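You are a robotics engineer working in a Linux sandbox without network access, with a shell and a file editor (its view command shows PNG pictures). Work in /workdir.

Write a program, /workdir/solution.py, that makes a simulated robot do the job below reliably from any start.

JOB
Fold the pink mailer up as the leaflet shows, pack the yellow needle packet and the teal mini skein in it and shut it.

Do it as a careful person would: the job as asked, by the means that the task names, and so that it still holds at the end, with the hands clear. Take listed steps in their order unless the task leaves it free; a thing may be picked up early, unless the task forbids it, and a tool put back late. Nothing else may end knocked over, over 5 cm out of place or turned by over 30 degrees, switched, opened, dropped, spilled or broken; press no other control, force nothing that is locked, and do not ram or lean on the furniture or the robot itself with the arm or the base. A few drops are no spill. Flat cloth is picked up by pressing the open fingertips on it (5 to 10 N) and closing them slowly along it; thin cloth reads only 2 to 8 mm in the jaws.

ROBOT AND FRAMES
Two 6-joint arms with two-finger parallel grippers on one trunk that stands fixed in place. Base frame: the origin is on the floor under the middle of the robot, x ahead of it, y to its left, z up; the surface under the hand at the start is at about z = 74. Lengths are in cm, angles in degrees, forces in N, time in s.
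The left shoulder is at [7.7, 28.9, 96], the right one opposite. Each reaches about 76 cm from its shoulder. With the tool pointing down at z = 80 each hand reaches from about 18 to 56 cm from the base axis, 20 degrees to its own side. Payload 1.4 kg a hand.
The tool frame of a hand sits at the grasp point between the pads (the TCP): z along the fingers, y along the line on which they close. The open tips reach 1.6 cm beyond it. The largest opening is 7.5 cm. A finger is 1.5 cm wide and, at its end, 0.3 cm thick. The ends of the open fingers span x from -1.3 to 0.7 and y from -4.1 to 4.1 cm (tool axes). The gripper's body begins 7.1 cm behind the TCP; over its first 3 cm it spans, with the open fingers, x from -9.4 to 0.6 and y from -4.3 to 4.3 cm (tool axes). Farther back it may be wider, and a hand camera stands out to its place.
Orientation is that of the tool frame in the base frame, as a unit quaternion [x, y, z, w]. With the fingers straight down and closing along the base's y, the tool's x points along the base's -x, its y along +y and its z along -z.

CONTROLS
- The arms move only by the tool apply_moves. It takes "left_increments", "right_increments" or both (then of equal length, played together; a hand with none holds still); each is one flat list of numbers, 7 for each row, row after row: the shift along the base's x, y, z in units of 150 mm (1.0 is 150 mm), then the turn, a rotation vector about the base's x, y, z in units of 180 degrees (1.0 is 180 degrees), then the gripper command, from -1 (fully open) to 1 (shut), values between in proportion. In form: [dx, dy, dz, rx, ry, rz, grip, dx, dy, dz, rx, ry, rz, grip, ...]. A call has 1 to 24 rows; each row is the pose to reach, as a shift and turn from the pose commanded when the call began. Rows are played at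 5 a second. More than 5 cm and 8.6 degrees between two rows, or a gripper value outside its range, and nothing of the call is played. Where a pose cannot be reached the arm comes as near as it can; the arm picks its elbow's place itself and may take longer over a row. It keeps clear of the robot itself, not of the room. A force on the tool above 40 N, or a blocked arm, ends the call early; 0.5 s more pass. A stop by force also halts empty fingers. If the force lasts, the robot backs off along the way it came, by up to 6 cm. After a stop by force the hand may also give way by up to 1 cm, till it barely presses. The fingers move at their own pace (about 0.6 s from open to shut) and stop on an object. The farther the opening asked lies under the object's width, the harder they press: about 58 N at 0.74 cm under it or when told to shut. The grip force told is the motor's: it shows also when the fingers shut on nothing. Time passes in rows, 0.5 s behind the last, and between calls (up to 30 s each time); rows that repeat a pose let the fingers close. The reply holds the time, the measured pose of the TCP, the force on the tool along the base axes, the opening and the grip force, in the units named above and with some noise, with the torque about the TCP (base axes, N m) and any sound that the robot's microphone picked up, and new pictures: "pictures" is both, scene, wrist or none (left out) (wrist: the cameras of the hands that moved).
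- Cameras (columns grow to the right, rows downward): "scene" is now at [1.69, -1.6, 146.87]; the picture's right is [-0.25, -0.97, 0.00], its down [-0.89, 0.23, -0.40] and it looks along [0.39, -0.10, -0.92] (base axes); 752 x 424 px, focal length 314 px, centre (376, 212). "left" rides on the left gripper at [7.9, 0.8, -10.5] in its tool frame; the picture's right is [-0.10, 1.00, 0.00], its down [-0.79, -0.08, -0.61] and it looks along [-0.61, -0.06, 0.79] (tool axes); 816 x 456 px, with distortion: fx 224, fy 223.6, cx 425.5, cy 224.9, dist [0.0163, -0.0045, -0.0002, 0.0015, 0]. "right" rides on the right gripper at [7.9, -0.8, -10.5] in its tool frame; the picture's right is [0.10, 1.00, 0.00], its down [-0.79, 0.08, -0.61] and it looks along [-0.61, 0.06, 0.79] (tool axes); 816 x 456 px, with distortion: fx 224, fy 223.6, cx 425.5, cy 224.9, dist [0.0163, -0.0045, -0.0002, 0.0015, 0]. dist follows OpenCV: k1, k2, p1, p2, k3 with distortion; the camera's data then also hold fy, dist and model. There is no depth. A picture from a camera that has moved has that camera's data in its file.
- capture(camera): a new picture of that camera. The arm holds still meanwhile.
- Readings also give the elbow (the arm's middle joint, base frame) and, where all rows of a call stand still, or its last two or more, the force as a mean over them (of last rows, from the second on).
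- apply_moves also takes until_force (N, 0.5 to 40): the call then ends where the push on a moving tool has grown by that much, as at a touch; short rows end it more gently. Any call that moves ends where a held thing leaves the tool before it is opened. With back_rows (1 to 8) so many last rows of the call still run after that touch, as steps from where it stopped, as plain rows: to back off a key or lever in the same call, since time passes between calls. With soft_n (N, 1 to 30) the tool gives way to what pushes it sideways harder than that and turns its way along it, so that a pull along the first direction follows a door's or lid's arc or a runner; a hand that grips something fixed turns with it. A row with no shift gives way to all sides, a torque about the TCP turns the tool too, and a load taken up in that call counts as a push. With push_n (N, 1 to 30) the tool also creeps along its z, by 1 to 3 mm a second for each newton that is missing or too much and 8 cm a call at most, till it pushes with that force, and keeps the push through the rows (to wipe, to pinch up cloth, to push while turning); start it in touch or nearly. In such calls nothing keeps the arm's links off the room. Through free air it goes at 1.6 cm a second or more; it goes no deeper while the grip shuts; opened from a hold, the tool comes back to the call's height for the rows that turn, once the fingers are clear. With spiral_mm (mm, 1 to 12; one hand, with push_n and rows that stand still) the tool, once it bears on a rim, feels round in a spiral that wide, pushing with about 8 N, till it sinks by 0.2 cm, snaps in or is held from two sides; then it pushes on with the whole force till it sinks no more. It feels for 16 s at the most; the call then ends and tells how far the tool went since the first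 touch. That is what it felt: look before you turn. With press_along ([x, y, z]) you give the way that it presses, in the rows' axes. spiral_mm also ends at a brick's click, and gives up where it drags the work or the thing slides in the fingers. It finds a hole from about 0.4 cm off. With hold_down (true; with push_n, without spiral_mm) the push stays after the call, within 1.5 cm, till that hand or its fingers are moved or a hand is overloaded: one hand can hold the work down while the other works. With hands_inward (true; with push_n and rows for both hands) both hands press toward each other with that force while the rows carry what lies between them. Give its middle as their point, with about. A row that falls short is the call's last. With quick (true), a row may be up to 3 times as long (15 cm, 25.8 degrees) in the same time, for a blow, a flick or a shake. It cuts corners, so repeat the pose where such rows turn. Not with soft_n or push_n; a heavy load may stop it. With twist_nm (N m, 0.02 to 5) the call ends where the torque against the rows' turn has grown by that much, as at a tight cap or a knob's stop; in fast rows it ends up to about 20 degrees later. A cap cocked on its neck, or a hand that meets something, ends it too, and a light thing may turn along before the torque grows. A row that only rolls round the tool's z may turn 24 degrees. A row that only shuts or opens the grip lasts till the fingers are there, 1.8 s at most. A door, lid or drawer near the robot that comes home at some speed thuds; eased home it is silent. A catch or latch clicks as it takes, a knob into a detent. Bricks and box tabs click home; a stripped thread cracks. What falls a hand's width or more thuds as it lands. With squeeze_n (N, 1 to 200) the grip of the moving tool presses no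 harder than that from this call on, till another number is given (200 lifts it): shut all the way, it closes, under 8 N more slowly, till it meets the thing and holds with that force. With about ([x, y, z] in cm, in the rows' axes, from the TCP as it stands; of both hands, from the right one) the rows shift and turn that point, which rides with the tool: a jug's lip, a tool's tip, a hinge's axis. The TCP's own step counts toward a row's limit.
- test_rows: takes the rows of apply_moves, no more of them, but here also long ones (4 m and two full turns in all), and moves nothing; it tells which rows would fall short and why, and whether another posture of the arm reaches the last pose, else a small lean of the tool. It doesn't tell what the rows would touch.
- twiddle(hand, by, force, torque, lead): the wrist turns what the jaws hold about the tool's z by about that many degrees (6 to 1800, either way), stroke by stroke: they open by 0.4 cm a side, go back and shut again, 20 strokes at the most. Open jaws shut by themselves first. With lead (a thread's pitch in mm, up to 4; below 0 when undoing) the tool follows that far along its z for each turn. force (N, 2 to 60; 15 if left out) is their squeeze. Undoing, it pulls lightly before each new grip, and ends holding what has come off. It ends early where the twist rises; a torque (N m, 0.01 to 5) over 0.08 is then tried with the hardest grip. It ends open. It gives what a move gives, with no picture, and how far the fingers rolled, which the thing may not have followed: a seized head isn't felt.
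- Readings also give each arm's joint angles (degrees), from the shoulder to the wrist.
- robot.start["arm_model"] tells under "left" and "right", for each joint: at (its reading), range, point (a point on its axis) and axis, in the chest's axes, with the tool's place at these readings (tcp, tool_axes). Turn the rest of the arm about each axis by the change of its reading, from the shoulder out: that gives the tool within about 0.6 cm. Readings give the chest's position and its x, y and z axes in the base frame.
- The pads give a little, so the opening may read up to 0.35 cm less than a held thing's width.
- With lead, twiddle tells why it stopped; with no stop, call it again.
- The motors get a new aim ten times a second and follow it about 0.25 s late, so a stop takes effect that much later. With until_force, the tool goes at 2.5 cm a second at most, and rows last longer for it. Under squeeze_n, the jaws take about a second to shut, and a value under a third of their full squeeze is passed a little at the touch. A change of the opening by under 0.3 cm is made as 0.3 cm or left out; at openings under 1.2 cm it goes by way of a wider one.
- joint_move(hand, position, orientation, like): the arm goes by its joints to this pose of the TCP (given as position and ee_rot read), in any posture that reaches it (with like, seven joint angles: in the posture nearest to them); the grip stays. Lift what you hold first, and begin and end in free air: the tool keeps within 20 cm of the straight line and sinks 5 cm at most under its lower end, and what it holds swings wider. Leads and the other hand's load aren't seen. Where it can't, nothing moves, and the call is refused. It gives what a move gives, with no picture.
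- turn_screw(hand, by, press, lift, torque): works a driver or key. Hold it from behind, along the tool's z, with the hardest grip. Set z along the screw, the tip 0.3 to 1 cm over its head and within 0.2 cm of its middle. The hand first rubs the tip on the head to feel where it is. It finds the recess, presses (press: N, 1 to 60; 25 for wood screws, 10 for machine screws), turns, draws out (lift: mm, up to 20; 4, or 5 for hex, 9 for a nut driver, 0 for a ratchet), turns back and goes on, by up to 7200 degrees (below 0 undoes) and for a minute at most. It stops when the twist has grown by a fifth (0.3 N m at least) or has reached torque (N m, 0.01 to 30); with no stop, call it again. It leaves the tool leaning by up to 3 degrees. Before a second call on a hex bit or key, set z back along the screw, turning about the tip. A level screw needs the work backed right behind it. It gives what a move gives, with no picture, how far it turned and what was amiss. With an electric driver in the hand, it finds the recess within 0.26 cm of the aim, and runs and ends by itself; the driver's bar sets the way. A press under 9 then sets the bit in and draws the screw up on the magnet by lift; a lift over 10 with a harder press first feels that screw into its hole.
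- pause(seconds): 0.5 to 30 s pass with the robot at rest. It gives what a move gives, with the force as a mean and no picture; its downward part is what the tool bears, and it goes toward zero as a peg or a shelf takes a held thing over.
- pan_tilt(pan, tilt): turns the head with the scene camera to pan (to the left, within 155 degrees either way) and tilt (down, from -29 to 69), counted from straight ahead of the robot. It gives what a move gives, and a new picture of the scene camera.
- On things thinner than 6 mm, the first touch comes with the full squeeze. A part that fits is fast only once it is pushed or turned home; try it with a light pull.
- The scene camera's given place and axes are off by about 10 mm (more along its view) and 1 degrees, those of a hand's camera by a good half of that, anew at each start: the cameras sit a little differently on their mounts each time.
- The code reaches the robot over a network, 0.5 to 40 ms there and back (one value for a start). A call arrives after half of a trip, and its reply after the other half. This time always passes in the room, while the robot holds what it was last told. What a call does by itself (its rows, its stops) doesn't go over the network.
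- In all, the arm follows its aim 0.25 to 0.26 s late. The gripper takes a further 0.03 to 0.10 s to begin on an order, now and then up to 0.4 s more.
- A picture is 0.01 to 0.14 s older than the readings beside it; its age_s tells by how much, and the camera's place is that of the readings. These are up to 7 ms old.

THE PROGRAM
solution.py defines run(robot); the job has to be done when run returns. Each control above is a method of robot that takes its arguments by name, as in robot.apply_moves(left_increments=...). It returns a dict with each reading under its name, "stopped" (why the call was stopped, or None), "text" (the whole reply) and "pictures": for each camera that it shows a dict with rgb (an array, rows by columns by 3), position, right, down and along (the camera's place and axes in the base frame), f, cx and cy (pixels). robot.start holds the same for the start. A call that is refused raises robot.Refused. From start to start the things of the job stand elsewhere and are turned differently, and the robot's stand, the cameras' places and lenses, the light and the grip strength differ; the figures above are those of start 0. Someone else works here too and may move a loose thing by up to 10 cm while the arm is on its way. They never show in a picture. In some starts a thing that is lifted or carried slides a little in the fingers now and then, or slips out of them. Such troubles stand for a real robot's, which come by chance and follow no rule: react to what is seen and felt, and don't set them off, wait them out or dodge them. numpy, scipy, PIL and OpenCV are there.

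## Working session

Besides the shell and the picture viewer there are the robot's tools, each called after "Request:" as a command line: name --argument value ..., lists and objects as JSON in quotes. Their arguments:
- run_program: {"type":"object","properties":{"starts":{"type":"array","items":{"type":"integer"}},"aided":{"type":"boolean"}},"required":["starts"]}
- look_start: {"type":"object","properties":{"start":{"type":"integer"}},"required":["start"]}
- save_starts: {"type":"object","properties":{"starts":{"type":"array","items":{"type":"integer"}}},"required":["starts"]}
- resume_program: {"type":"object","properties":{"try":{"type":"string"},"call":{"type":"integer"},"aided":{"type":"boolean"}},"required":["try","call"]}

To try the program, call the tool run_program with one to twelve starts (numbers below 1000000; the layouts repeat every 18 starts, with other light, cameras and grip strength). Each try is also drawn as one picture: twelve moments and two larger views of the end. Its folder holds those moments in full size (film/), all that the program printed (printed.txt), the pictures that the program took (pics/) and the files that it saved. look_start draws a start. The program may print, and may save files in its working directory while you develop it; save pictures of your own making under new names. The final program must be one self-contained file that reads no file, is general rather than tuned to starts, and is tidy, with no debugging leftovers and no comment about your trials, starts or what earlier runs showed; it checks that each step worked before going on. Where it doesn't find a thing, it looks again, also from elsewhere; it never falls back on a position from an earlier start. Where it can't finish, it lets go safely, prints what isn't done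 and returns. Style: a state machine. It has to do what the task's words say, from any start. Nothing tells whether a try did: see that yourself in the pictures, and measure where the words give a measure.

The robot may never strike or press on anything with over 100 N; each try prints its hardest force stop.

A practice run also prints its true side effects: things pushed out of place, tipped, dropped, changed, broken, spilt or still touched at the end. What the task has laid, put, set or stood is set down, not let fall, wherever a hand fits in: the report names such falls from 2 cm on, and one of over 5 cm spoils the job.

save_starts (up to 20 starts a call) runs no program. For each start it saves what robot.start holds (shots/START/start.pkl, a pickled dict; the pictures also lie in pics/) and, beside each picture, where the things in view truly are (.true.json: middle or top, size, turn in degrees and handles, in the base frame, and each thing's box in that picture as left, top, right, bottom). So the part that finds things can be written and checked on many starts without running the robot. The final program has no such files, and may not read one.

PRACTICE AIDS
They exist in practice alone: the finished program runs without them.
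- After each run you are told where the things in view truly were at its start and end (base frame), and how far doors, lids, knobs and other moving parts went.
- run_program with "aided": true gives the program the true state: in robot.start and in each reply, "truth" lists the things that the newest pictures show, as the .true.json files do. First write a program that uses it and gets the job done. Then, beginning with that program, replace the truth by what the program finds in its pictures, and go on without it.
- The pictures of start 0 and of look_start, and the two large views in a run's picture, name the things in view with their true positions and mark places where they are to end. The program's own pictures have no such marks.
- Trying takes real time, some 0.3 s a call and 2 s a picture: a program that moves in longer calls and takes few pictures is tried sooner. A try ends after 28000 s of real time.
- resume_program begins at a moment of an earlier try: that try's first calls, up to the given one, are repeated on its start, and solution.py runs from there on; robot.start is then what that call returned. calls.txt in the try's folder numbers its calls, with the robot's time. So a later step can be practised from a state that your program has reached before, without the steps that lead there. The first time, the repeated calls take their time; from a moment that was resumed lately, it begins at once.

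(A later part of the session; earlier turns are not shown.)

```bash
cd /workdir && cat lib1.py lib3.py
```

```text
import collections
import copy
import functools
import itertools
import re

import cv2
import numpy as np
from scipy.spatial.transform import Rotation as Rot

# ---------------------------------------------------------------- geometry

TABLE = 74.0
SIGN = {'left': 1, 'right': -1}
OTHER = {'left': 'right', 'right': 'left'}
DOWN = np.diag([-1., 1., -1.])
JOINT_LOW = np.array([-148., -88., 2., -88., 2., -118.])
JOINT_HIGH = np.array([173., 118., 175., 88., 178., 118.])


def turn(axis, degrees):
    """Rotation matrix about x (0), y (1) or z (2)."""
    c, s = np.cos(np.radians(degrees)), np.sin(np.radians(degrees))
    return np.array([[[1, 0, 0], [0, c, -s], [0, s, c]],
                     [[c, 0, s], [0, 1, 0], [-s, 0, c]],
                     [[c, -s, 0], [s, c, 0], [0, 0, 1]]][axis], float)


def spin(vector):
    """Rotation matrix of a rotation vector in degrees."""
    return cv2.Rodrigues(np.radians(np.asarray(vector, float)))[0]


def between(first, second):
    """Rotation vector, in degrees, that takes one orientation to another."""
    return np.degrees(Rot.from_matrix(second @ first.T).as_rotvec())


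def unit(vector):
    vector = np.asarray(vector, float)
    return vector / (np.linalg.norm(vector, axis=-1, keepdims=True) + 1e-12)


def wrap(degrees):
    return (degrees + 180.) % 360. - 180.


def chain(side, q):
    """TCP position and orientation, and each joint's point and axis."""
    s = SIGN[side]
    links = [(2, 0, 0), (0, 0, 26.4), (24.5, 0, 6), (0, 0, -7.4), (0, 0, 0), (-4.4, 0, -16.63)]
    joints = [(2, -s, 0), (1, 1, 0), (1, 1, 90), (1, 1, 90), (0, s, 90), (2, s, 0)]
    p, R, points, axes = np.array([6., 30. * s, 96.]), np.eye(3), [], []
    for angle, link, (axis, sense, zero) in zip(q, links, joints):
        points.append(p)
        axes.append(sense * R[:, axis])
        R = R @ turn(axis, sense * (angle - zero))
        p = p + R @ link
    return p, R @ DOWN, np.array(points), np.array(axes)


def forward(side, q):
    return chain(side, q)[:2]


def inverse(side, p, R):
    """Joint angles for a TCP pose, elbow up; None if it is too far away."""
    s = SIGN[side]
    wrist = p - 4.4 * R[:, 0] - 16.63 * R[:, 2] - [6, 30 * s, 96]
    azimuth = np.degrees(np.arctan2(wrist[1], wrist[0]))
    local = turn(2, -azimuth) @ R
    z = local[:, 2]
    sway = np.degrees(np.arcsin(np.clip(z[1], -1, 1)))
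    pitch = np.arctan2(z[0], z[2]) % (2 * np.pi)
    out = np.hypot(wrist[0], wrist[1]) - 2 - 7.4 * np.sin(pitch)
    up = wrist[2] - 7.4 * np.cos(pitch)
    upper, fore = 26.4, np.hypot(24.5, 6)
    cosine = (out ** 2 + up ** 2 - upper ** 2 - fore ** 2) / (2 * upper * fore)
    if abs(cosine) > 1:
        return None
    bend = np.arccos(cosine)
    shoulder = np.degrees(np.arctan2(out, up) - np.arctan2(fore * np.sin(bend), upper + fore * cosine))
    elbow = np.degrees(bend + np.arctan2(6, 24.5))
    rest = (turn(1, np.degrees(pitch) - 180) @ turn(0, sway)).T @ local @ DOWN
    roll = np.degrees(np.arctan2(rest[1, 0], rest[0, 0]))
    return np.array([-s * azimuth, shoulder, elbow, np.degrees(pitch) - shoulder - elbow, 90 + s * sway, s * roll])


def joint_margin(q):
    return -99. if q is None else float(np.min(np.r_[q - JOINT_LOW, JOINT_HIGH - q]))


# ---------------------------------------------------------------- the mailer
# Mailer frame: u to the right, v toward the lid, z up from the table, origin under the middle of the base.

CARD = 0.29


def mirrored(outline):
    return [(-u, v) for u, v in outline[::-1]]


def cut_blank():
    """Panels as name: (parent, point on the crease, direction away from the crease, outline)."""
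    panels = {}
    for name, parent, crease, away, half in (
            ('base', None, 0, 1, [(9.33, -5.9), (9.33, 5.9)]),
            ('front', 'base', -5.9, -1, [(.45, -11.15), (.95, -11.6), (1.1, -12.16), (9, -12.16), (9, -5.9)]),
            ('back', 'base', 5.9, 1, [(9, 5.9), (9, 12.21)]),
            ('lid', 'back', 12.21, 1, [(8.2, 12.21), (8.2, 23.64)]),
            ('flap', 'lid', 23.64, 1, [(7.9, 23.64), (7.65, 27.8), (7.1, 28.85), (6.1, 29.3)])):
        panels[name] = (parent, (0, crease), (0, away), half + mirrored(half))
    ear = [(9, 6.2), (14.15, 6.2), (14.55, 6.6), (14.55, 10.4), (12, 11.8), (9, 11.95)]
    wing = [(8.2, 12.4), (10, 13), (11.5, 14.05), (12.7, 15.5), (13.68, 17.35), (13.68, 20.9), (8.2, 23.05)]
    for side, s in (('right', 1), ('left', -1)):
        for name, parent, crease, outline in (
                ('front ear', 'front', 9, [(u, -v) for u, v in ear[::-1]]),
                ('back ear', 'back', 9, ear),
                ('outer', 'base', 9.33, [(9.33, -6), (15.63, -6), (15.63, 6), (9.33, 6)]),
                ('top', side + ' outer', 15.63, [(15.63, -5.6), (16.33, -5.6), (16.33, 5.6), (15.63, 5.6)]),
                ('inner', side + ' top', 16.33, [(16.33, -5.6), (22.4, -5.3), (22.4, 5.3), (16.33, 5.6)]),
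                ('wing', 'lid', 8.2, wing)):
            panels[side + ' ' + name] = (parent, (s * crease, 0), (s, 0), outline if s > 0 else mirrored(outline))
    return panels


PANELS = cut_blank()
PANEL = {name: i for i, name in enumerate(PANELS)}
OUTLINES = [np.c_[outline, np.zeros(len(outline))] for _, _, _, outline in PANELS.values()]


def fold(angles):
    """Each panel's rotation and shift from the flat blank's coordinates to the mailer frame."""
    turns, shifts = [np.eye(3)], [np.array([0, 0, CARD / 2])]
    for angle, (parent, crease, (x, y), _) in zip(np.radians(angles[1:]), list(PANELS.values())[1:]):
        c, s = np.cos(angle), np.sin(angle)
        R = np.array([[c * x * x + y * y, 0, -s * x], [0, c * y * y + x * x, -s * y], [s * x, s * y, c]])
        point, k = np.array([*crease, 0.]), PANEL[parent]
        turns.append(turns[k] @ R)
        shifts.append(shifts[k] + turns[k] @ (point - R @ point))
    return np.array(turns), np.array(shifts)


def panel_corners(angles):
    """Each panel's outline in the mailer frame."""
    return [outline @ R.T + shift for outline, R, shift in zip(OUTLINES, *fold(angles))]


def sample_outlines(spacing=0.6):
    rows = []
    for i, (_, _, _, outline) in enumerate(PANELS.values()):
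        corners = np.array(outline, float)
        for a, b in zip(corners, np.roll(corners, -1, 0)):
            count, along = max(1, int(np.linalg.norm(b - a) / spacing)), unit(b - a)
            rows += [(i, *(a + (b - a) * (j + .5) / count), 0, along[1], -along[0], 0) for j in range(count)]
    rows = np.array(rows)
    return rows[:, 0].astype(int), rows[:, 1:4], rows[:, 4:7]


def raster_panels():
    masks = np.zeros((len(PANELS), 500, 500), np.uint8)
    for mask, (_, _, _, outline) in zip(masks, PANELS.values()):
        cv2.fillPoly(mask, [np.round((np.array(outline) + [25, 15]) * 160).astype(np.int32)], 1, shift=4)
    return masks > 0


def find_cut_edges():
    """Which outline points lie on a cut edge rather than on a crease."""
    joined = np.zeros((len(PANELS), len(PANELS)), bool)
    for i, (parent, *_) in enumerate(list(PANELS.values())[1:], 1):
        joined[i, PANEL[parent]] = joined[PANEL[parent], i] = True
    u, v = np.round(((RIM_POINT + .2 * RIM_NORMAL)[:, :2] + [25, 15]) * 10).astype(int).T
    return ~np.any(PANEL_MASKS[:, v, u] & joined[:, RIM_PANEL], 0)


RIM_PANEL, RIM_POINT, RIM_NORMAL = sample_outlines()
PANEL_MASKS = raster_panels()
RIM_CUT = find_cut_edges()


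def cast(eye, points, turns, shifts):
    """Where the ray from the eye through each point meets each panel (1: at the point, inf: nowhere)."""
    start = np.einsum('pij,pi->pj', turns, eye - shifts)
    ray = (points - eye) @ turns
    t = -start[:, None, 2] / np.where(abs(ray[..., 2]) < 1e-9, 1e-9, ray[..., 2])
    cell = np.clip(np.round((start[:, None, :2] + t[..., None] * ray[..., :2] + [25, 15]) * 10), 0, 499).astype(int)
    inside = PANEL_MASKS[np.arange(len(turns))[:, None], cell[..., 1], cell[..., 0]]
    return np.where(inside & (t > 0), t, np.inf)


def rim_points(eye, angles, which=slice(None)):
    """Outline points on the faces toward the eye and in mid-card, their outward normals, the faces' normals."""
    turns, shifts = fold(angles)
    R = turns[RIM_PANEL[which]]
    middle = np.einsum('nij,nj->ni', R, RIM_POINT[which]) + shifts[RIM_PANEL[which]]
    face = R[:, :, 2] * np.sign(np.sum((eye - middle) * R[:, :, 2], 1))[:, None]
    return middle + face * CARD / 2, middle, np.einsum('nij,nj->ni', R, RIM_NORMAL[which]), face

from lib2 import *

# ---------------------------------------------------------------- moving

TIP = np.array([0.1, 0., 1.6])
HAND_CORNERS = np.array([[x, y, z] for x, z in ((.6, -6.3), (-9.4, -6.3), (-9.4, -9.5), (10.4, -10.4), (10.4, -13.3))
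                         for y in ((-1.5, 1.5) if x > 1 else (-4.3, 4.3))])
FRICTION = np.array([.06, .3, .3, .65, .55, .8])
STIFFNESS = np.array([240., 380., 380., 15., 15., 13.])


class Trouble(Exception):
    """A step of the job cannot be done as planned."""


def attitude(yaw=0., inward=0., ahead=0.):
    """The right hand's orientation in the mailer frame: turned about itself (0: camera to the front,
    90: camera outward), then with the tips leaning inward, then with the tips leaning toward the lid."""
    return turn(0, ahead) @ turn(1, inward) @ turn(2, 90 + yaw) @ DOWN


def fingertip(finger, width):
    """The end of the right hand's inner (1) or outer (-1) finger, in the tool frame."""
    return TIP + [0, finger * (width / 2 + .15), 0]


def clears_stand(side, q):
    """Whether the hand keeps off the robot's own stand at these joint readings."""
    p, R = forward(side, q)
    x, _, z = (p + HAND_CORNERS @ R.T).T
    return np.all((x > 17) | (z > 89.5))


class Pose:
    """A true pose of the TCP in the base frame, the opening, and the force that a point of the hand shall exert."""

    def __init__(self, p, R, width=None, force=None, tip=TIP):
        self.p, self.R, self.width, self.tip = np.array(p, float), R, width, tip
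        self.force = np.zeros(3) if force is None else np.array(force, float)

    def toward(self, other, part):
        return Pose(self.p + part * (other.p - self.p), spin(part * between(self.R, other.R)) @ self.R,
                    self.width + part * (other.width - self.width), self.force + part * (other.force - self.force),
                    self.tip + part * (other.tip - self.tip))

    def moved(self, shift=(0, 0, 0), width=None, force=None):
        return Pose(self.p + shift, self.R, width, force, self.tip)


class Arm:
    """What one arm was last told, and how its joints' friction is being made up for."""

    def __init__(self, side, reading):
        self.sent = read_pose(reading, side)
        self.joints = inverse(side, *self.sent)
        self.lead, self.in_step = np.zeros(6), True
        self.aim = Pose(*self.sent, reading[side + '_grip_width'])


class Rig:
    """The robot, driven in true poses: readings and commands pass through the belief's calibration."""

    def __init__(self, robot):
        self.robot, self.reading, self.belief = robot, robot.start, Belief()
        self.arms, self.gains, self.swaying = {side: Arm(side, robot.start) for side in SIGN}, {}, False

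    def call(self, control, **arguments):
        try:
            reply = getattr(self.robot, control)(**arguments)
        except self.robot.Refused as refusal:
            raise Trouble(str(refusal)) from refusal
        if 'left_position' in reply:
            self.reading = reply
        self.swaying = control in ('apply_moves', 'joint_move')
        return reply

    def view(self, camera):
        if self.swaying:
            self.wait(1.5)
        picture = self.call('capture', camera=camera)['pictures'][camera]
        if camera not in self.gains:
            self.gains[camera] = white_balance(picture['rgb'])
        return View(camera, picture, self.reading, self.gains[camera])

    def wait(self, seconds):
        self.call('pause', seconds=seconds)

    def joints_read(self, side):
        q = inverse(side, *read_pose(self.reading, side))
        return np.delete(self.reading[side + '_joint angles'], 2) if q is None else q

    def joints_for(self, side, pose):
        q = inverse(side, pose.p - self.belief.x[Belief.SHIFT[side]], pose.R)
        return None if q is None else q - self.belief.x[Belief.OFFSETS[side]]

    def pose_at(self, side, q):
        p, R = forward(side, q + self.belief.x[Belief.OFFSETS[side]])
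        return Pose(p + self.belief.x[Belief.SHIFT[side]], R)

    def pose(self, side):
        return self.pose_at(side, self.joints_read(side))

    def on(self, side, point, R, width=None, force=(0, 0, 0), tip=TIP):
        """The pose that puts a hand's tip on a point of the mailer frame; for the left hand all is mirrored."""
        origin, frame = self.belief.frame()
        frame, mirror = frame * [-SIGN[side], 1, 1], np.array([1, -SIGN[side], 1])
        return Pose(origin + frame @ (point - R @ tip), frame @ R * mirror, width, frame @ force, tip * mirror)

    def joints_near(self, side, pose):
        """Joint angles for the pose, leant about its tip as little as it takes to stay in reach and off the stand."""
        axes = unit(np.cross(pose.p - [6, 30 * SIGN[side], 0], [0, 0, 1])), np.array([0, 1., 0])
        for lean, axis in itertools.product(np.arange(0, 16, .5), axes):
            R = spin(lean * axis) @ pose.R
            q = self.joints_for(side, Pose(pose.p + (pose.R - R) @ pose.tip, R))
            if q is not None and q[2] > 32 and clears_stand(side, q):
                return q
        raise Trouble(f'the {side} arm cannot reach {np.round(pose.p)}')

    def command(self, side, pose):
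        """The pose to send so that the arm gets to this true pose in spite of friction, and exerts its force."""
        arm, q = self.arms[side], self.joints_near(side, pose)
        if pose.force[2] > -8:
            arm.lead = np.clip(arm.lead + 8 * (q - arm.joints), -FRICTION, FRICTION)
        arm.joints, arm.aim = q, pose
        p, R, points, axes = chain(side, q)
        torque = np.cross(axes, p + R @ pose.tip - points) @ pose.force / 100
        q = q + arm.lead + np.degrees(torque / STIFFNESS)
        return forward(side, np.clip(q, JOINT_LOW + .5, JOINT_HIGH - .5))

    def move(self, step=3., squeeze=None, carrying=False, **paths):
        """Plays the hands' lists of poses together, at so many cm a row."""
        paths = {side: path if isinstance(path, list) else [path] for side, path in paths.items()}
        rows = []
        for k in range(max(map(len, paths.values()))):
            legs, count = {}, 1
            for side, path in paths.items():
                start, goal = self.arms[side].aim, path[min(k, len(path) - 1)]
                goal = Pose(goal.p, goal.R, start.width if goal.width is None else goal.width, goal.force, goal.tip)
                legs[side] = start, goal
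                count = max(count, np.linalg.norm(goal.p - start.p) / step, abs(goal.width - start.width) / (2 * step),
                            np.linalg.norm(goal.force - start.force) / min(3., 6. * step),
                            np.linalg.norm(between(start.R, goal.R)) / min(7., 6. * step),
                            abs(self.joints_near(side, goal) - self.arms[side].joints)[2] / (3.3 * step))
            count = int(np.ceil(count - 1e-6))
            for j in range(1, count + 1):
                poses = {side: start.toward(goal, j / count) for side, (start, goal) in legs.items()}
                rows.append({side: Pose(*self.command(side, pose), pose.width) for side, pose in poses.items()})
        self.play(rows, squeeze, carrying)

    def short_rows(self, rows, gently):
        """The rows, with more between them where a step would be too long."""
        last, short = {side: Pose(*self.arms[side].sent, row.width) for side, row in rows[0].items()}, []
        for row in rows:
            shift, angle = (.25, 1.2) if gently and not short else (4.8, 8.4)
            count = int(max(max(np.linalg.norm(row[s].p - last[s].p) / shift,
                                np.linalg.norm(between(last[s].R, row[s].R)) / angle) for s in row)) + 1
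            short += [{s: last[s].toward(row[s], j / count) for s in row} for j in range(1, count + 1)]
            last = row
        return short

    def play(self, rows, squeeze, carrying):
        """Sends the rows. Card that slides out from between the fingers ends a call, but not the move."""
        stops, stopped = 0, None
        while rows:
            rows, arguments = self.short_rows(rows, bool(stopped)), {'squeeze_n': squeeze} if squeeze else {}
            batch, rows = rows[:24], rows[24:]
            for side in batch[0]:
                p, R = self.arms[side].sent
                arguments[side + '_increments'] = [
                    float(value) for row in batch for value in
                    (*(row[side].p - p) / 15, *between(R, row[side].R) / 180, np.clip(1 - row[side].width / 3.75, -1, 1))]
            reply = self.call('apply_moves', **arguments)
            stopped = reply['stopped'] or ''.join(re.findall('.*out of reach.*', reply['text']))
            for side, row in batch[-1].items():
                self.arms[side].sent = row.p, row.R
            if stopped:
                for arm in self.arms.values():
                    arm.in_step = False
                stops, slid, number = stops + 1, 'left the tool' in stopped, re.search(r'row (\d+)', stopped)
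                if carrying or not slid or stops > 8:
                    for side in SIGN:
                        self.forget_command(side)
                    raise Trouble(stopped)
                holding = {side: Pose(*arm.sent, arm.aim.width) for side, arm in self.arms.items()}
                rows = [{**holding, **row} for row in batch[int(number[1]) - 1 if number else 0:] + rows]
                for side, arm in self.arms.items():
                    arm.sent = read_pose(self.reading, side)

    def forget_command(self, side):
        """Takes up the arm where it stands, after a move that ended early."""
        arm, width = self.arms[side], self.arms[side].aim.width
        arm.sent, arm.joints, arm.aim = read_pose(self.reading, side), self.joints_read(side), self.pose(side)
        arm.lead, arm.aim.width = np.zeros(6), width

    def get_in_step(self, side):
        """After a stop the robot's own command is not known exactly: tells it anew, in free air."""
        arm = self.arms[side]
        if not arm.in_step:
            p, R = arm.sent
            self.call('joint_move', hand=side, position=p.tolist(), orientation=Rot.from_matrix(R).as_quat().tolist(),
                      like=list(self.reading[side + '_joint angles']))
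            arm.in_step = True

    def miss(self, side):
        now, aim = self.pose(side), self.arms[side].aim
        return now.p + now.R @ TIP - aim.p - aim.R @ TIP
```

```bash
cd /workdir && cat lib2.py; cat dev3.py
```

```text
from lib1 import *

# ---------------------------------------------------------------- seeing

CAMERA_AT = {side: np.array([7.9, 0.8 * s, -10.45]) for side, s in SIGN.items()}
FINGER_ENDS = np.array([[0.55, 3.93, 1.6], [0.55, -3.93, 1.6]])
TABLE_TINT = np.array([.14, 0., .16])
ITEMS = {'skein': np.array([8.4, 3.3, 3.3]), 'packet': np.array([8.5, 2.4, 1.7])}
PLAN_X, PLAN_Y = np.meshgrid(np.arange(0, 90, .5), np.arange(-70, 70, .5), indexing='ij')


def pick(image, pixels):
    pixels = np.atleast_2d(pixels).astype('f4')
    flat = pixels.reshape(len(pixels), -1, 2)
    values = cv2.remap(image, flat[..., 0], flat[..., 1], cv2.INTER_LINEAR, borderMode=cv2.BORDER_REPLICATE)
    return values.reshape(pixels.shape[:-1] + image.shape[2:])


def read_pose(reading, side):
    return np.array(reading[side + '_position'], float), Rot.from_quat(reading[side + '_ee_rot']).as_matrix()


def white_balance(rgb):
    """Channel gains that give the table, the bluest large surface in view, its usual tint."""
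    pixels = cv2.resize(np.asarray(rgb), None, fx=.125, fy=.125, interpolation=cv2.INTER_AREA).reshape(-1, 3) + 1.
    pixels = pixels[pixels.min(1) > .45 * np.quantile(pixels[:, 1], .8)]
    tint = np.log(pixels / pixels[:, 1:2])
    lilac = tint[:, 2] + .3 * tint[:, 0]
    mode = tint[np.argsort(lilac)[int(.95 * len(lilac))]]
    for _ in range(6):
        mode = np.median(tint[abs(tint - mode).max(1) < .06], 0)
    return np.exp(TABLE_TINT - mode).astype('f4')


def climb(score, x, units, steps=(4, 2, 1, .5)):
    """Pattern search: moves x by multiples of the rows of units for as long as the score grows."""
    best = score(x)
    for step in steps:
        for _ in range(6):
            before = best
            for move in units * step:
                for trial in (x + move, x - move):
                    value = score(trial)
                    if value > best:
                        best, x = value, trial
                        break
            if best == before:
                break
    return best, x


class View:
    """One picture, with its lens, the readings that go with it, and its pixels sorted by colour."""

    def __init__(self, camera, picture, reading, gains):
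        self.camera, self.rgb = camera, np.asarray(picture['rgb'])
        self.position = np.array(picture['position'], float)
        self.axes = Rot.from_matrix(np.c_[picture['right'], picture['down'], picture['along']]).as_matrix()
        self.focal = np.array([picture['f'], picture.get('fy', picture['f'])], float)
        self.centre = np.array([picture['cx'], picture['cy']], float)
        self.dist = np.array(picture.get('dist', np.zeros(5)), float)
        self.joints = {side: inverse(side, *read_pose(reading, side)) for side in SIGN}
        self.widths = {side: reading[side + '_grip_width'] for side in SIGN}
        if camera in SIGN:
            self.mount = read_pose(reading, camera)[1].T @ self.axes
        self.smooth = cv2.GaussianBlur(self.rgb.astype('f4') * gains, (0, 0), 0.7)
        red, green, blue = cv2.split(self.smooth)
        self.pink = red - 1.05 * blue - np.maximum(green - blue, 0)
        self.redness = np.log((red + 4) / (green + 4))
        red, green, blue = cv2.split(cv2.GaussianBlur(self.smooth, (0, 0), 0.8) + 1)
        warm, cool, lit = np.log(red / green), np.log(blue / green), np.maximum(red, green) > 22
        self.colours = {'card': lit & (warm > .25) & (cool > -.16) & (warm - cool > .2),
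                        'table': lit & (warm > .05) & (warm < .27) & (cool > .085) & (cool < .28),
                        'skein': lit & (warm < -.3) & (cool > -.3) & (cool < .15),
                        'packet': lit & (warm > .08) & (warm < .4) & (cool < -.4)}
        self.evidence, self.screened = {}, 0

    def project(self, points, eye, axes):
        local = (points - eye) @ axes
        depth = np.maximum(local[..., 2], 1e-3)
        x, y = np.clip(local[..., 0] / depth, -2.6, 2.6), np.clip(local[..., 1] / depth, -2.6, 2.6)
        k1, k2, p1, p2, k3 = self.dist
        r = x * x + y * y
        gain = 1 + r * (k1 + r * (k2 + r * k3))
        bent = [x * gain + 2 * p1 * x * y + p2 * (r + 2 * x * x), y * gain + p1 * (r + 2 * y * y) + 2 * p2 * x * y]
        return np.stack(bent, -1) * self.focal + self.centre

    def sees(self, points, eye, axes, border=4):
        local, pixels = (points - eye) @ axes, self.project(points, eye, axes)
        size = np.array(self.rgb.shape[1::-1])
        ahead = (local[..., 2] > 2) & (np.linalg.norm(local[..., :2], axis=-1) < 2.4 * local[..., 2])
        return ahead & np.all((pixels > border) & (pixels < size - 1 - border), -1)

    def silhouette(self, polygons, eye, axes):
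        """The mask, at half size, that these polygons in space cover."""
        pixels = self.project(np.concatenate(polygons), eye, axes)
        pixels = np.round((pixels - .5) * 4).astype(np.int32)
        mask, first = np.zeros(np.array(self.rgb.shape[:2]) // 2, np.uint8), 0
        for polygon in polygons:
            cv2.fillPoly(mask, [pixels[first:first + len(polygon)]], 1, shift=3)
            first += len(polygon)
        return mask

    def support(self, colour, polygons, eye, axes, middle):
        """How well a thing of this shape covers its colour and spares the background, in square cm."""
        if colour not in self.evidence:
            against = self.colours['table'] | self.colours['card']
            weight = np.where(self.colours[colour], 1, np.where(against, -1, -.4 * (self.smooth[..., 1] > 70)))
            weight = cv2.resize(weight.astype('f4'), None, fx=.5, fy=.5, interpolation=cv2.INTER_AREA)
            self.evidence[colour] = np.where(self.screened, np.maximum(weight, 0), weight)
        mask = self.silhouette(polygons, eye, axes)
        covered = cv2.mean(self.evidence[colour], mask)[0] * cv2.countNonZero(mask)
        return covered * (2 * np.linalg.norm(middle - eye) / self.focal[0]) ** 2

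    def plan(self, mask, eye, axes, height=0.):
        """A mask as seen from straight above, on the grid PLAN_X, PLAN_Y, if all lay this high over the table."""
        points = np.stack([PLAN_X, PLAN_Y, np.full(PLAN_X.shape, TABLE + height)], -1)
        return pick(mask.astype('f4'), self.project(points, eye, axes)) * self.sees(points, eye, axes, 1)


def item_frame(name, place):
    """The middle and the axes of an item that lies or leans at x, y, yaw, pitch."""
    R = turn(2, place[2]) @ turn(1, -place[3])
    return np.array([place[0], place[1], TABLE + abs(R[2]) @ ITEMS[name] / 2]), R


def item_faces(name, place):
    """Polygons that together cover the item: a box's faces, or a barrel's sections."""
    if name == 'skein':
        section = np.array([(x, r * s, 0) for s in (1, -1) for x, r in ((-1, .6), (-.4, 1), (.4, 1), (1, .6))[::s]])
        faces = [section @ turn(0, angle) for angle in range(0, 180, 30)]
    else:
        ring = np.array([[-1, -1], [1, -1], [1, 1], [-1, 1]])
        faces = [np.insert(ring, axis, sign, 1) for axis in range(3) for sign in (-1, 1)]
    middle, R = item_frame(name, place)
    return [middle + (face * ITEMS[name] / 2) @ R.T for face in faces]


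def item_support(name, place, sights):
    faces = item_faces(name, place)
    return sum(view.support(name, faces, eye, axes, faces[0][0]) for view, eye, axes in sights)


def find_item(name, sights, pitch=0):
    """The item's place from (view, eye, axes) triples, lying flat or leaning by about pitch; None if none shows it."""
    places, height = [], item_frame(name, (0, 0, 0, pitch))[0][2] - TABLE
    for view, eye, axes in sights:
        plan = view.plan(view.colours[name], eye, axes, height)
        peak = np.unravel_index(cv2.GaussianBlur(plan, (0, 0), 5).argmax(), plan.shape)
        blob = (plan > .5) & (np.hypot(PLAN_X - PLAN_X[peak], PLAN_Y - PLAN_Y[peak]) < 9)
        if blob.sum() > 1.3 * ITEMS[name][0] * ITEMS[name][1]:
            places += [np.array([PLAN_X[blob].mean(), PLAN_Y[blob].mean(), yaw, pitch])
                       for yaw in range(-90, 270 if pitch else 90, 15)]

    def score(place):
        return item_support(name, place, sights)

    return climb(score, max(places, key=score), np.diag([.2, .2, 2., 2.])[:4 if pitch else 3])[1] if places else None


def best_offset(score, response, steps):
    """Where along each line the response peaks, nearest to where the score is highest."""
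    row, k = np.arange(len(score)), np.clip(score.argmax(1), 1, len(steps) - 2)
    for _ in range(3):
        k = k + (response[row, k + 1] > response[row, k]) - 1 * (response[row, k - 1] > response[row, k])
        k = np.clip(k, 1, len(steps) - 2)
    a, b, c = response[row, k - 1], response[row, k], response[row, k + 1]
    return steps[k] + .5 * np.clip((a - c) / (2 * np.minimum(a - 2 * b + c, -1e-6)), -1, 1)


def seek_border(view, pixels, normal, scale, reach):
    """Along each normal, the nearest place where pink gives way to a lit background; and whether there is one."""
    steps = np.arange(-reach - 3, reach + 3.1, .5)
    line = pixels[:, None] + steps[None, :, None] * normal[:, None]
    pink, red = pick(view.pink, line), pick(view.smooth, line)[:, :-12, 0]
    drop, inside, outside, steps = pink[:, 4:-8] - pink[:, 8:-4], pink[:, :-12], pink[:, 12:], steps[6:-6]
    edge = (inside > .18 * red) & (outside < .5 * inside) & (inside > 12)
    score = np.where(edge, drop / np.maximum(inside, 10), 0) * np.exp(-.5 * (steps / reach) ** 2)
    found = pixels + best_offset(score, drop, steps)[:, None] * normal
    blue = pick(view.smooth, found[:, None] + np.c_[0 * scale - 3, 4 + .5 * scale][..., None] * normal[:, None])[..., 2]
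    return found, (score.max(1) > .25) & (blue[:, 1] > .85 * blue[:, 0])


def seek_cut(view, pixels, normal, scale, reach):
    """Along each normal, the nearest pale line with pink on both sides; and whether there is one."""
    steps, along = np.arange(-reach, reach + .1, .5), normal[:, ::-1] * [1, -1] * scale[:, None]
    line, aside = pixels[:, None] + steps[None, :, None] * normal[:, None], (normal.T * (2 + .2 * scale)).T[:, None]
    first, middle, second = (np.mean([pick(view.redness, line + k * aside + shift * along[:, None])
                                      for shift in (-.3, -.15, 0, .15, .3)], 0) for k in (-1, 0, 1))
    around = np.minimum(first, second)
    score = np.where(around > .26, 1 - middle / np.maximum(around, .26), 0) * np.exp(-.5 * (steps / reach) ** 2)
    return pixels + best_offset(score, -middle, steps)[:, None] * normal, score.max(1) > .2


def match_outline(view, eye, axes, angles, reach):
    """Pairs outline points with edges in the picture: rim indices, which are cut faces, pixels, normals."""
    points, middle, outward, face = rim_points(eye, angles)
    folded, sight, rows = fold(angles), unit(eye - middle), []
    free = np.isinf(cast(eye, middle + .45 * outward, *folded)).all(0)
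    bare = RIM_CUT & (np.sum(sight * outward, 1) > .3) & (cast(eye, middle + .15 * outward, *folded).min(0) > .99)
    for cut, where, wanted, seek in ((False, points, free, seek_border), (True, middle, bare & ~free, seek_cut)):
        i = np.flatnonzero(wanted & view.sees(where, eye, axes))
        if len(i):
            pixels = view.project(where[i], eye, axes)
            along = view.project(where[i] + .05 * np.cross(face[i], outward[i]), eye, axes) - pixels
            normal = unit(np.c_[along[:, 1], -along[:, 0]])
            normal[np.sum(normal * (view.project(where[i] + .05 * outward[i], eye, axes) - pixels), 1) < 0] *= -1
            found, keep = seek(view, pixels, normal, view.focal[0] / ((where[i] - eye) @ axes)[:, 2], reach)
            rows += list(np.c_[i, np.full(len(i), cut), found, normal][keep])
    rows = np.reshape(rows, (-1, 6))
    return rows[:, 0].astype(int), rows[:, 1:2] > 0, rows[:, 2:4], rows[:, 4:]


def find_finger_ends(views):
    """Pixels of the two open fingers' ends: they stay dark while the background changes between views."""
    view = views[0]
    bright = np.sort([v.rgb.mean(2) for v in views], 0)[round(.8 * (len(views) - 1))].astype('f4')
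    ends = []
    for guess in view.project(FINGER_ENDS, CAMERA_AT[view.camera], view.mount):
        x, y = guess.astype(int) - 30
        patch = cv2.resize(bright[y:y + 80, x:x + 60], None, fx=4, fy=4, interpolation=cv2.INTER_CUBIC)
        level = cv2.threshold(np.clip(patch, 0, 255).astype('u1'), 0, 1, cv2.THRESH_OTSU)[0]
        for _ in range(2):
            labels = cv2.connectedComponents((patch < level).astype('u1'))[1]
            rows, columns = np.nonzero(labels == np.bincount(labels[-1][labels[-1] > 0], minlength=2).argmax())
            top = rows.min()
            middle = columns[rows < top + 10].mean()
            above = patch[max(top - 24, 0):max(top - 12, 1), max(int(middle) - 10, 0):int(middle) + 10]
            level = (np.median(patch[rows, columns][rows < top + 60]) + np.median(above)) / 2
        ends.append([x + (middle + .5) / 4 - .5, y + top / 4 - .5])
    return np.array(ends)


class Belief:
    """Kalman estimate of the arms' joint offsets, the cameras' mounts, and the mailer's pose and fold angles."""

    OFFSETS = {'left': slice(0, 6), 'right': slice(6, 12)}
    MOUNT = {'left': slice(12, 18), 'right': slice(18, 24), 'scene': slice(24, 30)}
    SHIFT = {'left': slice(30, 33), 'right': slice(33, 36)}
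    POSE, ANGLES = slice(36, 42), slice(42, 42 + len(PANELS))
    BACKLASH = np.array([.1, .12, .1, .15, .2, .3])

    def __init__(self):
        self.x = np.zeros(self.ANGLES.stop)
        self.x[self.POSE] = [40, 0, TABLE, 0, 0, -90]
        spread = ([1.2, 1, 1, 3, 3, 3] * 2 + [.5] * 12 + [1, 1, 1.5, 1, 1, 1]
                  + [.5] * 6 + [20, 20, .05, .05, .05, 90] + [.02] * len(PANELS))
        link = np.eye(len(self.x))
        for side, s in SIGN.items():
            p, _, points, axes = chain(side, inverse(side, np.array([35, 10 * s, 85.]), DOWN))
            link[self.SHIFT[side], self.OFFSETS[side]] = -np.radians(np.cross(axes, p - points)).T
        self.cov = link @ np.diag(np.square(spread)) @ link.T

    def reset(self, k, value, spread):
        self.x[k], self.cov[k, :], self.cov[:, k] = value, 0, 0
        self.cov[k, k] = spread ** 2

    def expect(self, panel, angle, spread):
        self.reset(self.ANGLES.start + PANEL[panel], angle, spread)

    def place(self, x, y, yaw, spread, spread_yaw):
        for k, value, s in ((0, x, spread), (1, y, spread), (5, yaw, spread_yaw)):
            self.reset(self.POSE.start + k, value, s)

    def loosen(self, spread, spread_yaw):
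        for k, s in ((0, spread), (1, spread), (5, spread_yaw)):
            self.cov[self.POSE.start + k, self.POSE.start + k] += s ** 2

    def unsettle(self, spread):
        """Allows for a small change in the panels that have been bent and are not locked."""
        for k in range(self.ANGLES.start, self.ANGLES.stop):
            if self.cov[k, k] > .01:
                self.cov[k, k] += spread ** 2

    def angle(self, panel):
        return self.x[self.ANGLES][PANEL[panel]]
< truncated lines 277-341 >
...dge points that agree."""
        n = len(self.x)
        prior = np.diag(np.r_[np.zeros(n), np.tile(self.BACKLASH ** -2, len(views))])
        prior[:n, :n] = np.linalg.inv(self.cov)
        mean = np.r_[self.x, np.zeros(6 * len(views))]
        state = mean.copy()
        if start is not None:
            state[:n] = start
        for reach in reaches:
            slots = [np.r_[:n, n + 6 * j:n + 6 * j + 6] for j in range(len(views))]
            matches = [match_outline(view, *self.eye(view, state[:n], state[slot[n:]]), state[self.ANGLES], reach)
                       for view, slot in zip(views, slots)]
            scale = max(.6, reach / 4)
            for _ in range(2):
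                info, pull, agree = prior.copy(), prior @ (state - mean), 0
                for view, slot, match in zip(views, slots, matches):
                    if len(match[0]):
                        error, slope = self.linearise(view, state[:n], state[slot[n:]], *match)
                        weight = (1 + (error / scale) ** 2) ** -2 / (2 * scale) ** 2
                        info[np.ix_(slot, slot)] += slope.T @ (slope * weight[:, None])
                        pull[slot] += slope.T @ (weight * error)
                        agree += int(np.sum(abs(error) < 1.2))
                state = state - np.linalg.solve(info, pull)
        return state[:n], np.linalg.inv(info)[:n, :n], agree

    def update(self, views, reaches=(8, 5, 3, 3), start=None):
        for side in SIGN:
            for block, spread in ((self.SHIFT[side], .04), (self.OFFSETS[side], .03)):
                self.cov[block, block] += spread ** 2 * np.eye(block.stop - block.start)
        self.x, self.cov, agree = self.fit(views, reaches, start)
        return agree

    def polygons(self, x=None):
        """The panels' outlines in the base frame."""
        origin, frame = self.frame(x)
        return [origin + corners @ frame.T for corners in panel_corners((self.x if x is None else x)[self.ANGLES])]

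    def sight(self, view):
        """The view with its camera's place and axes; notes where walls that face the camera screen the tray's floor."""
        (eye, axes), (origin, frame), polygons = self.camera(view), self.frame(), self.polygons()
        u, v, _ = (eye - origin) @ frame
        facing = {'front': v < -6, 'right outer': u > 9, 'right top': u > 9, 'left outer': u < -9, 'left top': u < -9}
        walls = [polygons[PANEL[panel]] for panel in facing if facing[panel] and self.angle(panel) > 60]
        view.screened = view.silhouette(walls, eye, axes) if walls else 0
        return view, eye, axes

    def misfit(self, view, x=None):
        """The share of the mailer's silhouette that shows table, or that card next to it sticks out by."""
        mask = view.silhouette(self.polygons(x), *self.camera(view, x))
        inner, outer, around = (cv2.morphologyEx(mask, kind, np.ones((size, size), 'u1')) > 0 for kind, size in
                                ((cv2.MORPH_ERODE, 3), (cv2.MORPH_DILATE, 3), (cv2.MORPH_DILATE, 13)))
        table, card = (view.colours[colour][:2 * len(mask):2, :2 * len(mask.T):2] for colour in ('table', 'card'))
        if np.sum(card & inner) < .1 * inner.sum():
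            return 1.
        return (np.sum(table & inner) + np.sum(card & around & ~outer)) / max(inner.sum(), 1)

    def locate(self, view):
        """Searches the whole table for the mailer as it is thought to be folded."""
        eye, axes = self.camera(view)
        seen = view.plan(view.colours['card'], eye, axes) - view.plan(view.colours['table'], eye, axes)
        seen = cv2.copyMakeBorder(seen, 50, 50, 50, 50, cv2.BORDER_CONSTANT)
        trial, best = self.x.copy(), (-np.inf,)
        trial[self.POSE][:2] = 40, 0
        for yaw in range(-180, 180, 5):
            trial[self.POSE][5] = yaw
            mask = cv2.resize(view.silhouette(self.polygons(trial), eye, axes), None, fx=2, fy=2)
            _, value, _, (column, row) = cv2.minMaxLoc(cv2.matchTemplate(seen, view.plan(mask, eye, axes), cv2.TM_CCORR))
            best = max(best, (value, 40 + (row - 50) / 2, (column - 50) / 2, wrap(yaw + 90) - 90))
        self.place(*best[1:], 1, 3)

    def aim_cameras(self, views):
        """The estimate moved, within its spread, to where the silhouettes in these views fit best."""
        def sights(x):
            return [self.eye(view, x) for view in views]

        now = sights(self.x)
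        slope = np.array([np.concatenate([np.r_[moved[0] - eye, 20 * np.radians(between(axes, moved[1]))]
                                          for (eye, axes), moved in zip(now, sights(self.x + step))])
                          for step in 1e-3 * np.eye(len(self.x))]).T / 1e-3
        variance, directions = np.linalg.eigh(slope @ self.cov @ slope.T)
        units = (self.cov @ slope.T @ directions[:, -9:] / np.sqrt(variance[-9:])).T[::-1]

        def score(z):
            x = self.x + z @ units
            polygons, middle = self.polygons(x), self.frame(x)[0]
            return sum(view.support('card', polygons, *self.camera(view, x), middle) for view in views) - z @ z

        return self.x + climb(score, np.zeros(len(units)), np.eye(len(units)), (1, .5, .25, .12))[1] @ units

    def calibrate(self, views):
        """Learns a hand's and its camera's errors from its views of the flat blank; tells whether all then fit."""
        self.learn_finger_ends(views)
        return self.update(views, (12, 8, 5, 3, 3), self.aim_cameras(views)) > 80 * len(views)

    def fit_silhouette(self, views, outcome):
        """Takes on an outcome (panel: angle) and adjusts it and the pose to the views; tells how well it fits."""
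        cameras, middle = [self.camera(view) for view in views], self.frame()[0]
        expected, free = self.x.copy(), [self.ANGLES.start + PANEL[panel] for panel in outcome]
        expected[free] = list(outcome.values())

        def score(x):
            polygons = self.polygons(x)
            return (sum(view.support('card', polygons, *camera, middle) for view, camera in zip(views, cameras))
                    - .15 * np.sum(abs(x - expected)[free]))

        units = np.eye(len(expected))[[*(self.POSE.start + np.array([0, 1, 5])), *free]]
        value, x = climb(score, expected, units * np.c_[[.25, .25, 1] + [3] * len(free)])
        self.place(*x[self.POSE][[0, 1, 5]], .5, 1.5)
        for panel in outcome:
            self.expect(panel, x[self.ANGLES][PANEL[panel]], 4)
        return value

    def choose(self, views, outcomes):
        """Takes on the outcome that silhouettes and edges bear out best."""
        trials = [copy.deepcopy(self) for _ in outcomes]
        values = np.array([trial.fit_silhouette(views, outcome) for trial, outcome in zip(trials, outcomes)])
        for k in np.flatnonzero(values > values.max() - 60):
            values[k] += trials[k].update(views, (12, 8, 5, 3, 3))
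        self.x, self.cov = trials[values.argmax()].x, trials[values.argmax()].cov
from job import *
import pickle, time, sys, copy, traceback
np.set_printoptions(precision=1,suppress=True,linewidth=200)
def short(n): return n.replace('pink mailer ','').replace(' wall','').replace('lid wing','wing').replace('tuck ','')
AB={n:(''.join(w[0] for w in n.split()).upper() if ' ' in n else n) for n in PANELS}
CFG=dict(fix=True,load=None,until=None,tries=9,split=None,live=None)
class Done(Exception): pass
class DevJob(Job):
    def __init__(s,robot):
        super().__init__(robot); s.n=0; s.truth={}; s.log=[]; s.shots=[]; s.looks=[]; s.state=None; s.note(robot.start); s.out=open('log.txt','w'); s.rows=[]
    def note(s,r):
        for t in r.get('truth') or []: s.truth[short(t['name'])]=dict(t,n=s.n)
    def tang(s): return np.array([s.truth.get(n,{}).get('now',0.) for n in PANELS])
    def fresh(s): return np.array([s.truth.get(n,{}).get('n',-9)>=s.n-2 for n in PANELS])
    def tpose(s): m=s.truth.get('pink mailer'); return np.array([*m['centre'][:2],m['yaw']]) if m else np.zeros(3)
    def say(s,*a): print(*a,file=s.out,flush=True)
    def command(s,side,pose):
        s.rows.append((side,pose.p,pose.R,pose.width)); return super().command(side,pose)
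    def play(s,rows,squeeze,carrying):
        n=int(CFG['split']) if CFG['split'] and len(rows)>12 else len(rows)
        for k in range(0,len(rows),n): super().play(rows[k:k+n],squeeze,carrying)
    def call(s,control,**a):
        r=super().call(control,**a); s.n+=1; s.note(r); f=sys._getframe(1)
        while f.f_code.co_name in('play','move','wait','view','call','attempt'): f=f.f_back
        tag=f'{f.f_code.co_name}:{f.f_lineno-f.f_code.co_firstlineno}'
        if control=='capture':
            pic=r['pictures'][a['camera']]; s.shots.append(dict(n=s.n,tag=tag,camera=a['camera'],pic={k:v for k,v in pic.items() if k!='rgb'},key=int(np.asarray(pic['rgb'])[::7,::7].sum()),reading={k:v for k,v in s.reading.items() if k.startswith(('left','right'))},tpose=s.tpose(),tang=s.tang(),fresh=s.fresh(),x=s.belief.x.copy(),items={k:t for k,t in s.truth.items() if 'skein' in k or 'packet' in k})); return r
        o,F=s.belief.frame(); A=s.tang(); last=s.log[-1]['ang'] if s.log else 0*A; hs=[h for h in SIGN if h+'_increments' in a]; w=[]
        for h in hs:
            P=s.pose(h); aim=s.arms[h].aim; w.append(f"{h[0].upper()}{F.T@(P.p+P.R@aim.tip-o)} e{F.T@(P.p+P.R@aim.tip-aim.p-aim.R@aim.tip)} f{(F.T@r[h+'_force']).round().astype(int)} w{r[h+'_grip_width']:.1f}")
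        m=s.truth.get('pink mailer',{}); moved=not s.log or abs(s.tpose()-s.log[-1]['pose']).max()>.25 or m.get('tilt')
        extra=[l[:70] for l in r['text'].split('\n') if l and 'allow a turn' not in l and not l.startswith(('stops so far','left_','right_','time_s','chest','head pan','scene'))]
        if tag.startswith(('press_tabs','bear:')):
            h=s.state[1]; extra.append('tab'+str(np.round(side_wall_point([A[PANEL[h+' '+k]] for k in('outer','top','inner')],6.34)[0][[0,2]]*100).astype(int)))
        if tag.startswith('bend_wing'):
            h=s.state[1]; P=s.pose(h); t=P.p+P.R@(fingertip(1,r[h+'_grip_width'])*[1,-SIGN[h],1]); tp=s.tpose(); t=turn(2,tp[2]).T@(t-[*tp[:2],TABLE]); Rr,sh=fold(A); k=PANEL['lid']; t=Rr[k].T@(t-sh[k])
            extra.append('r%.1f a%.0f s%.1f'%(np.hypot(abs(t[0])-8.2,t[2]),np.degrees(np.arctan2(t[2],abs(t[0])-8.2)),t[1]-12.21))
        for l in r['text'].split('\n'):
            if 'leant' in l or 'out of reach' in l: s.say('  !',s.n,tag,l)
        if not(control=='pause' and a['seconds']<1.6): s.say(re.sub(r' +',' ',f" {s.n} {tag} {' '.join(w)} {(str(s.tpose())+(' t%d'%m['tilt'] if m.get('tilt') else '')) if moved else ''} "+' '.join(f'{AB[n]}={A[i]:.0f}' for n,i in PANEL.items() if abs(A[i]-last[i])>=1)+' '+' | '.join(extra)).replace('[ ','['))
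        s.log.append(dict(n=s.n,tag=tag,state=s.state,pose=s.tpose(),ang=A,frame=(o,F),rows=s.rows,hands={h:(s.pose(h).p,s.pose(h).R,s.reading[h+'_grip_width']) for h in SIGN})); s.rows=[]
        return r
    def compare(s,kind):
        B=s.belief; e=B.x[B.POSE][[0,1,5]]-s.tpose(); e[2]=wrap(e[2]); A=s.tang(); d=(B.x[B.ANGLES]-A)*s.fresh()
        if not s.truth: s.say(' ',kind,B.x[B.POSE][[0,1,5]],' '.join(f'{AB[n]}={B.angle(n):.0f}' for n in PANELS if abs(B.angle(n))>1),s.items); return
        lim=np.array([25 if 'ear' in n or 'top' in n or 'inner' in n else 5 for n in PANELS]); bad=np.hypot(*e[:2])>1.5 or abs(e[2])>4 or np.any(abs(d)>lim)
        it=''
        for n,p in s.items.items():
            t=[t for k,t in s.truth.items() if n in k]
            if t and kind=='review':
                ei=p[:3]-[*t[0]['centre'][:2],t[0]['yaw']]; ei[2]=wrap(2*ei[2])/2
                if abs(ei/[2,2,20]).max()>1 or n in s.astray: it+=f' {n}{ei} p{p[3]:.0f}/{t[0].get("tilt",0)}'
        s.say(re.sub(r' +',' ',f"  {'BAD ' if bad else ''}{kind} err{e} "+' '.join(f'{AB[n]}={B.angle(n):.0f}/{A[i]:.0f}' for n,i in PANEL.items() if abs(d[i])>=2.5 and B.spread(n)>.1)+it))
        if bad and CFG['fix']:
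            if np.hypot(*e[:2])>1.5 or abs(e[2])>4: B.place(*s.tpose(),.5,1)
            for n,i in PANEL.items():
                if abs(d[i])>lim[i]: B.expect(n,A[i],2)
    def record(s,kind,f):
        d=dict(kind=kind,state=s.state,x=s.belief.x.copy(),cov=s.belief.cov.copy(),outcomes=s.outcomes,first=len(s.shots),locked=set(s.locked),items=dict(s.items)); s.looks.append(d); t=time.process_time()
        try: f()
        finally: d.update(last=len(s.shots),after=s.belief.x.copy(),cpu=time.process_time()-t,gains=s.gains)
        s.compare(kind)
    def review(s): s.record('review',super().review)
    def glance(s,side):
        s.record('glance',lambda:Job.glance(s,side))
        if CFG['live']: s.call('capture',camera='scene')
    def move(s,*a,**k):
        f=sys._getframe(1)
        if s.shots and s.shots[-1]['n']==s.n and s.shots[-1]['tag'].startswith('follows'): s.compare('mid'); s.say('  misfit %.3f'%s.belief.misfit(s.last_left))
        super().move(*a,**k)
    def view(s,camera):
        v=super().view(camera)
        if camera=='left': s.last_left=v
        return v
    def calibrate(s): s.record('calibrate',super().calibrate); s.say('  offsets',s.belief.x[:12],'flat',s.flat_x,'near',s.near_edge)
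    def step(s,state):
        s.state=state; s.tries[state]-=1; s.save(); s.tries[state]+=1
        if state[0]==CFG['until'] or s.tries[state]>int(CFG['tries']) and state[0] not in('align','search'): raise Done
        s.say(f'== {s.n}',*state,s.tpose(),' '.join(f'{AB[n]}={a:.0f}' for n,a in zip(PANELS,s.tang()) if abs(a)>=1 and not(abs(a-90)<5 and n.split()[0] in s.locked and 'wing' not in n)),f"t={s.reading['time_s']:.0f}")
        super().step(state)
    def save(s):
        d={k:v for k,v in s.__dict__.items() if k not in('robot','reading','out','log','shots','looks','rows','belief','arms','last_left')}
        pickle.dump((d,s.belief.x,s.belief.cov,{h:(a.sent,a.joints,a.lead,(a.aim.p,a.aim.R,a.aim.width,a.aim.force)) for h,a in s.arms.items()}),open(f'ck{s.n}.pkl','wb'))
    def load(s,path):
        d,s.belief.x,s.belief.cov,arms=pickle.load(open(path,'rb')); t=s.truth; s.__dict__.update(d); s.truth.update(t); s.tries=collections.Counter(s.tries); s.items={k:np.append(p,0)[:4] for k,p in s.items.items()}
        for h,t in arms.items(): a=s.arms[h]; a.sent,a.joints,a.lead=t[:3]; a.aim=Pose(*t[3])
def run(robot):
    global print
    g=DevJob(robot); import builtins
    def print(*a,**k):
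        if 'file' in k: return builtins.print(*a,**k)
        builtins.print(*[str(x)[:100] for x in a],file=g.out,flush=True); builtins.print(*[str(x)[:90] for x in a])
    if CFG['load']: g.load(CFG['load'])
    try: g.run()
    except Done: pass
    except Exception: print('CRASH',traceback.format_exc()[-600:]); g.say(traceback.format_exc())
    g.say('== end',g.n,g.tpose(),' '.join(f'{AB[n]}={a:.0f}' for n,a in zip(PANELS,g.tang())),f"t={g.reading['time_s']:.0f} cpu={time.process_time():.0f}")
    pickle.dump(dict(log=g.log,shots=g.shots,looks=g.looks),open('data.pkl','wb'))
```

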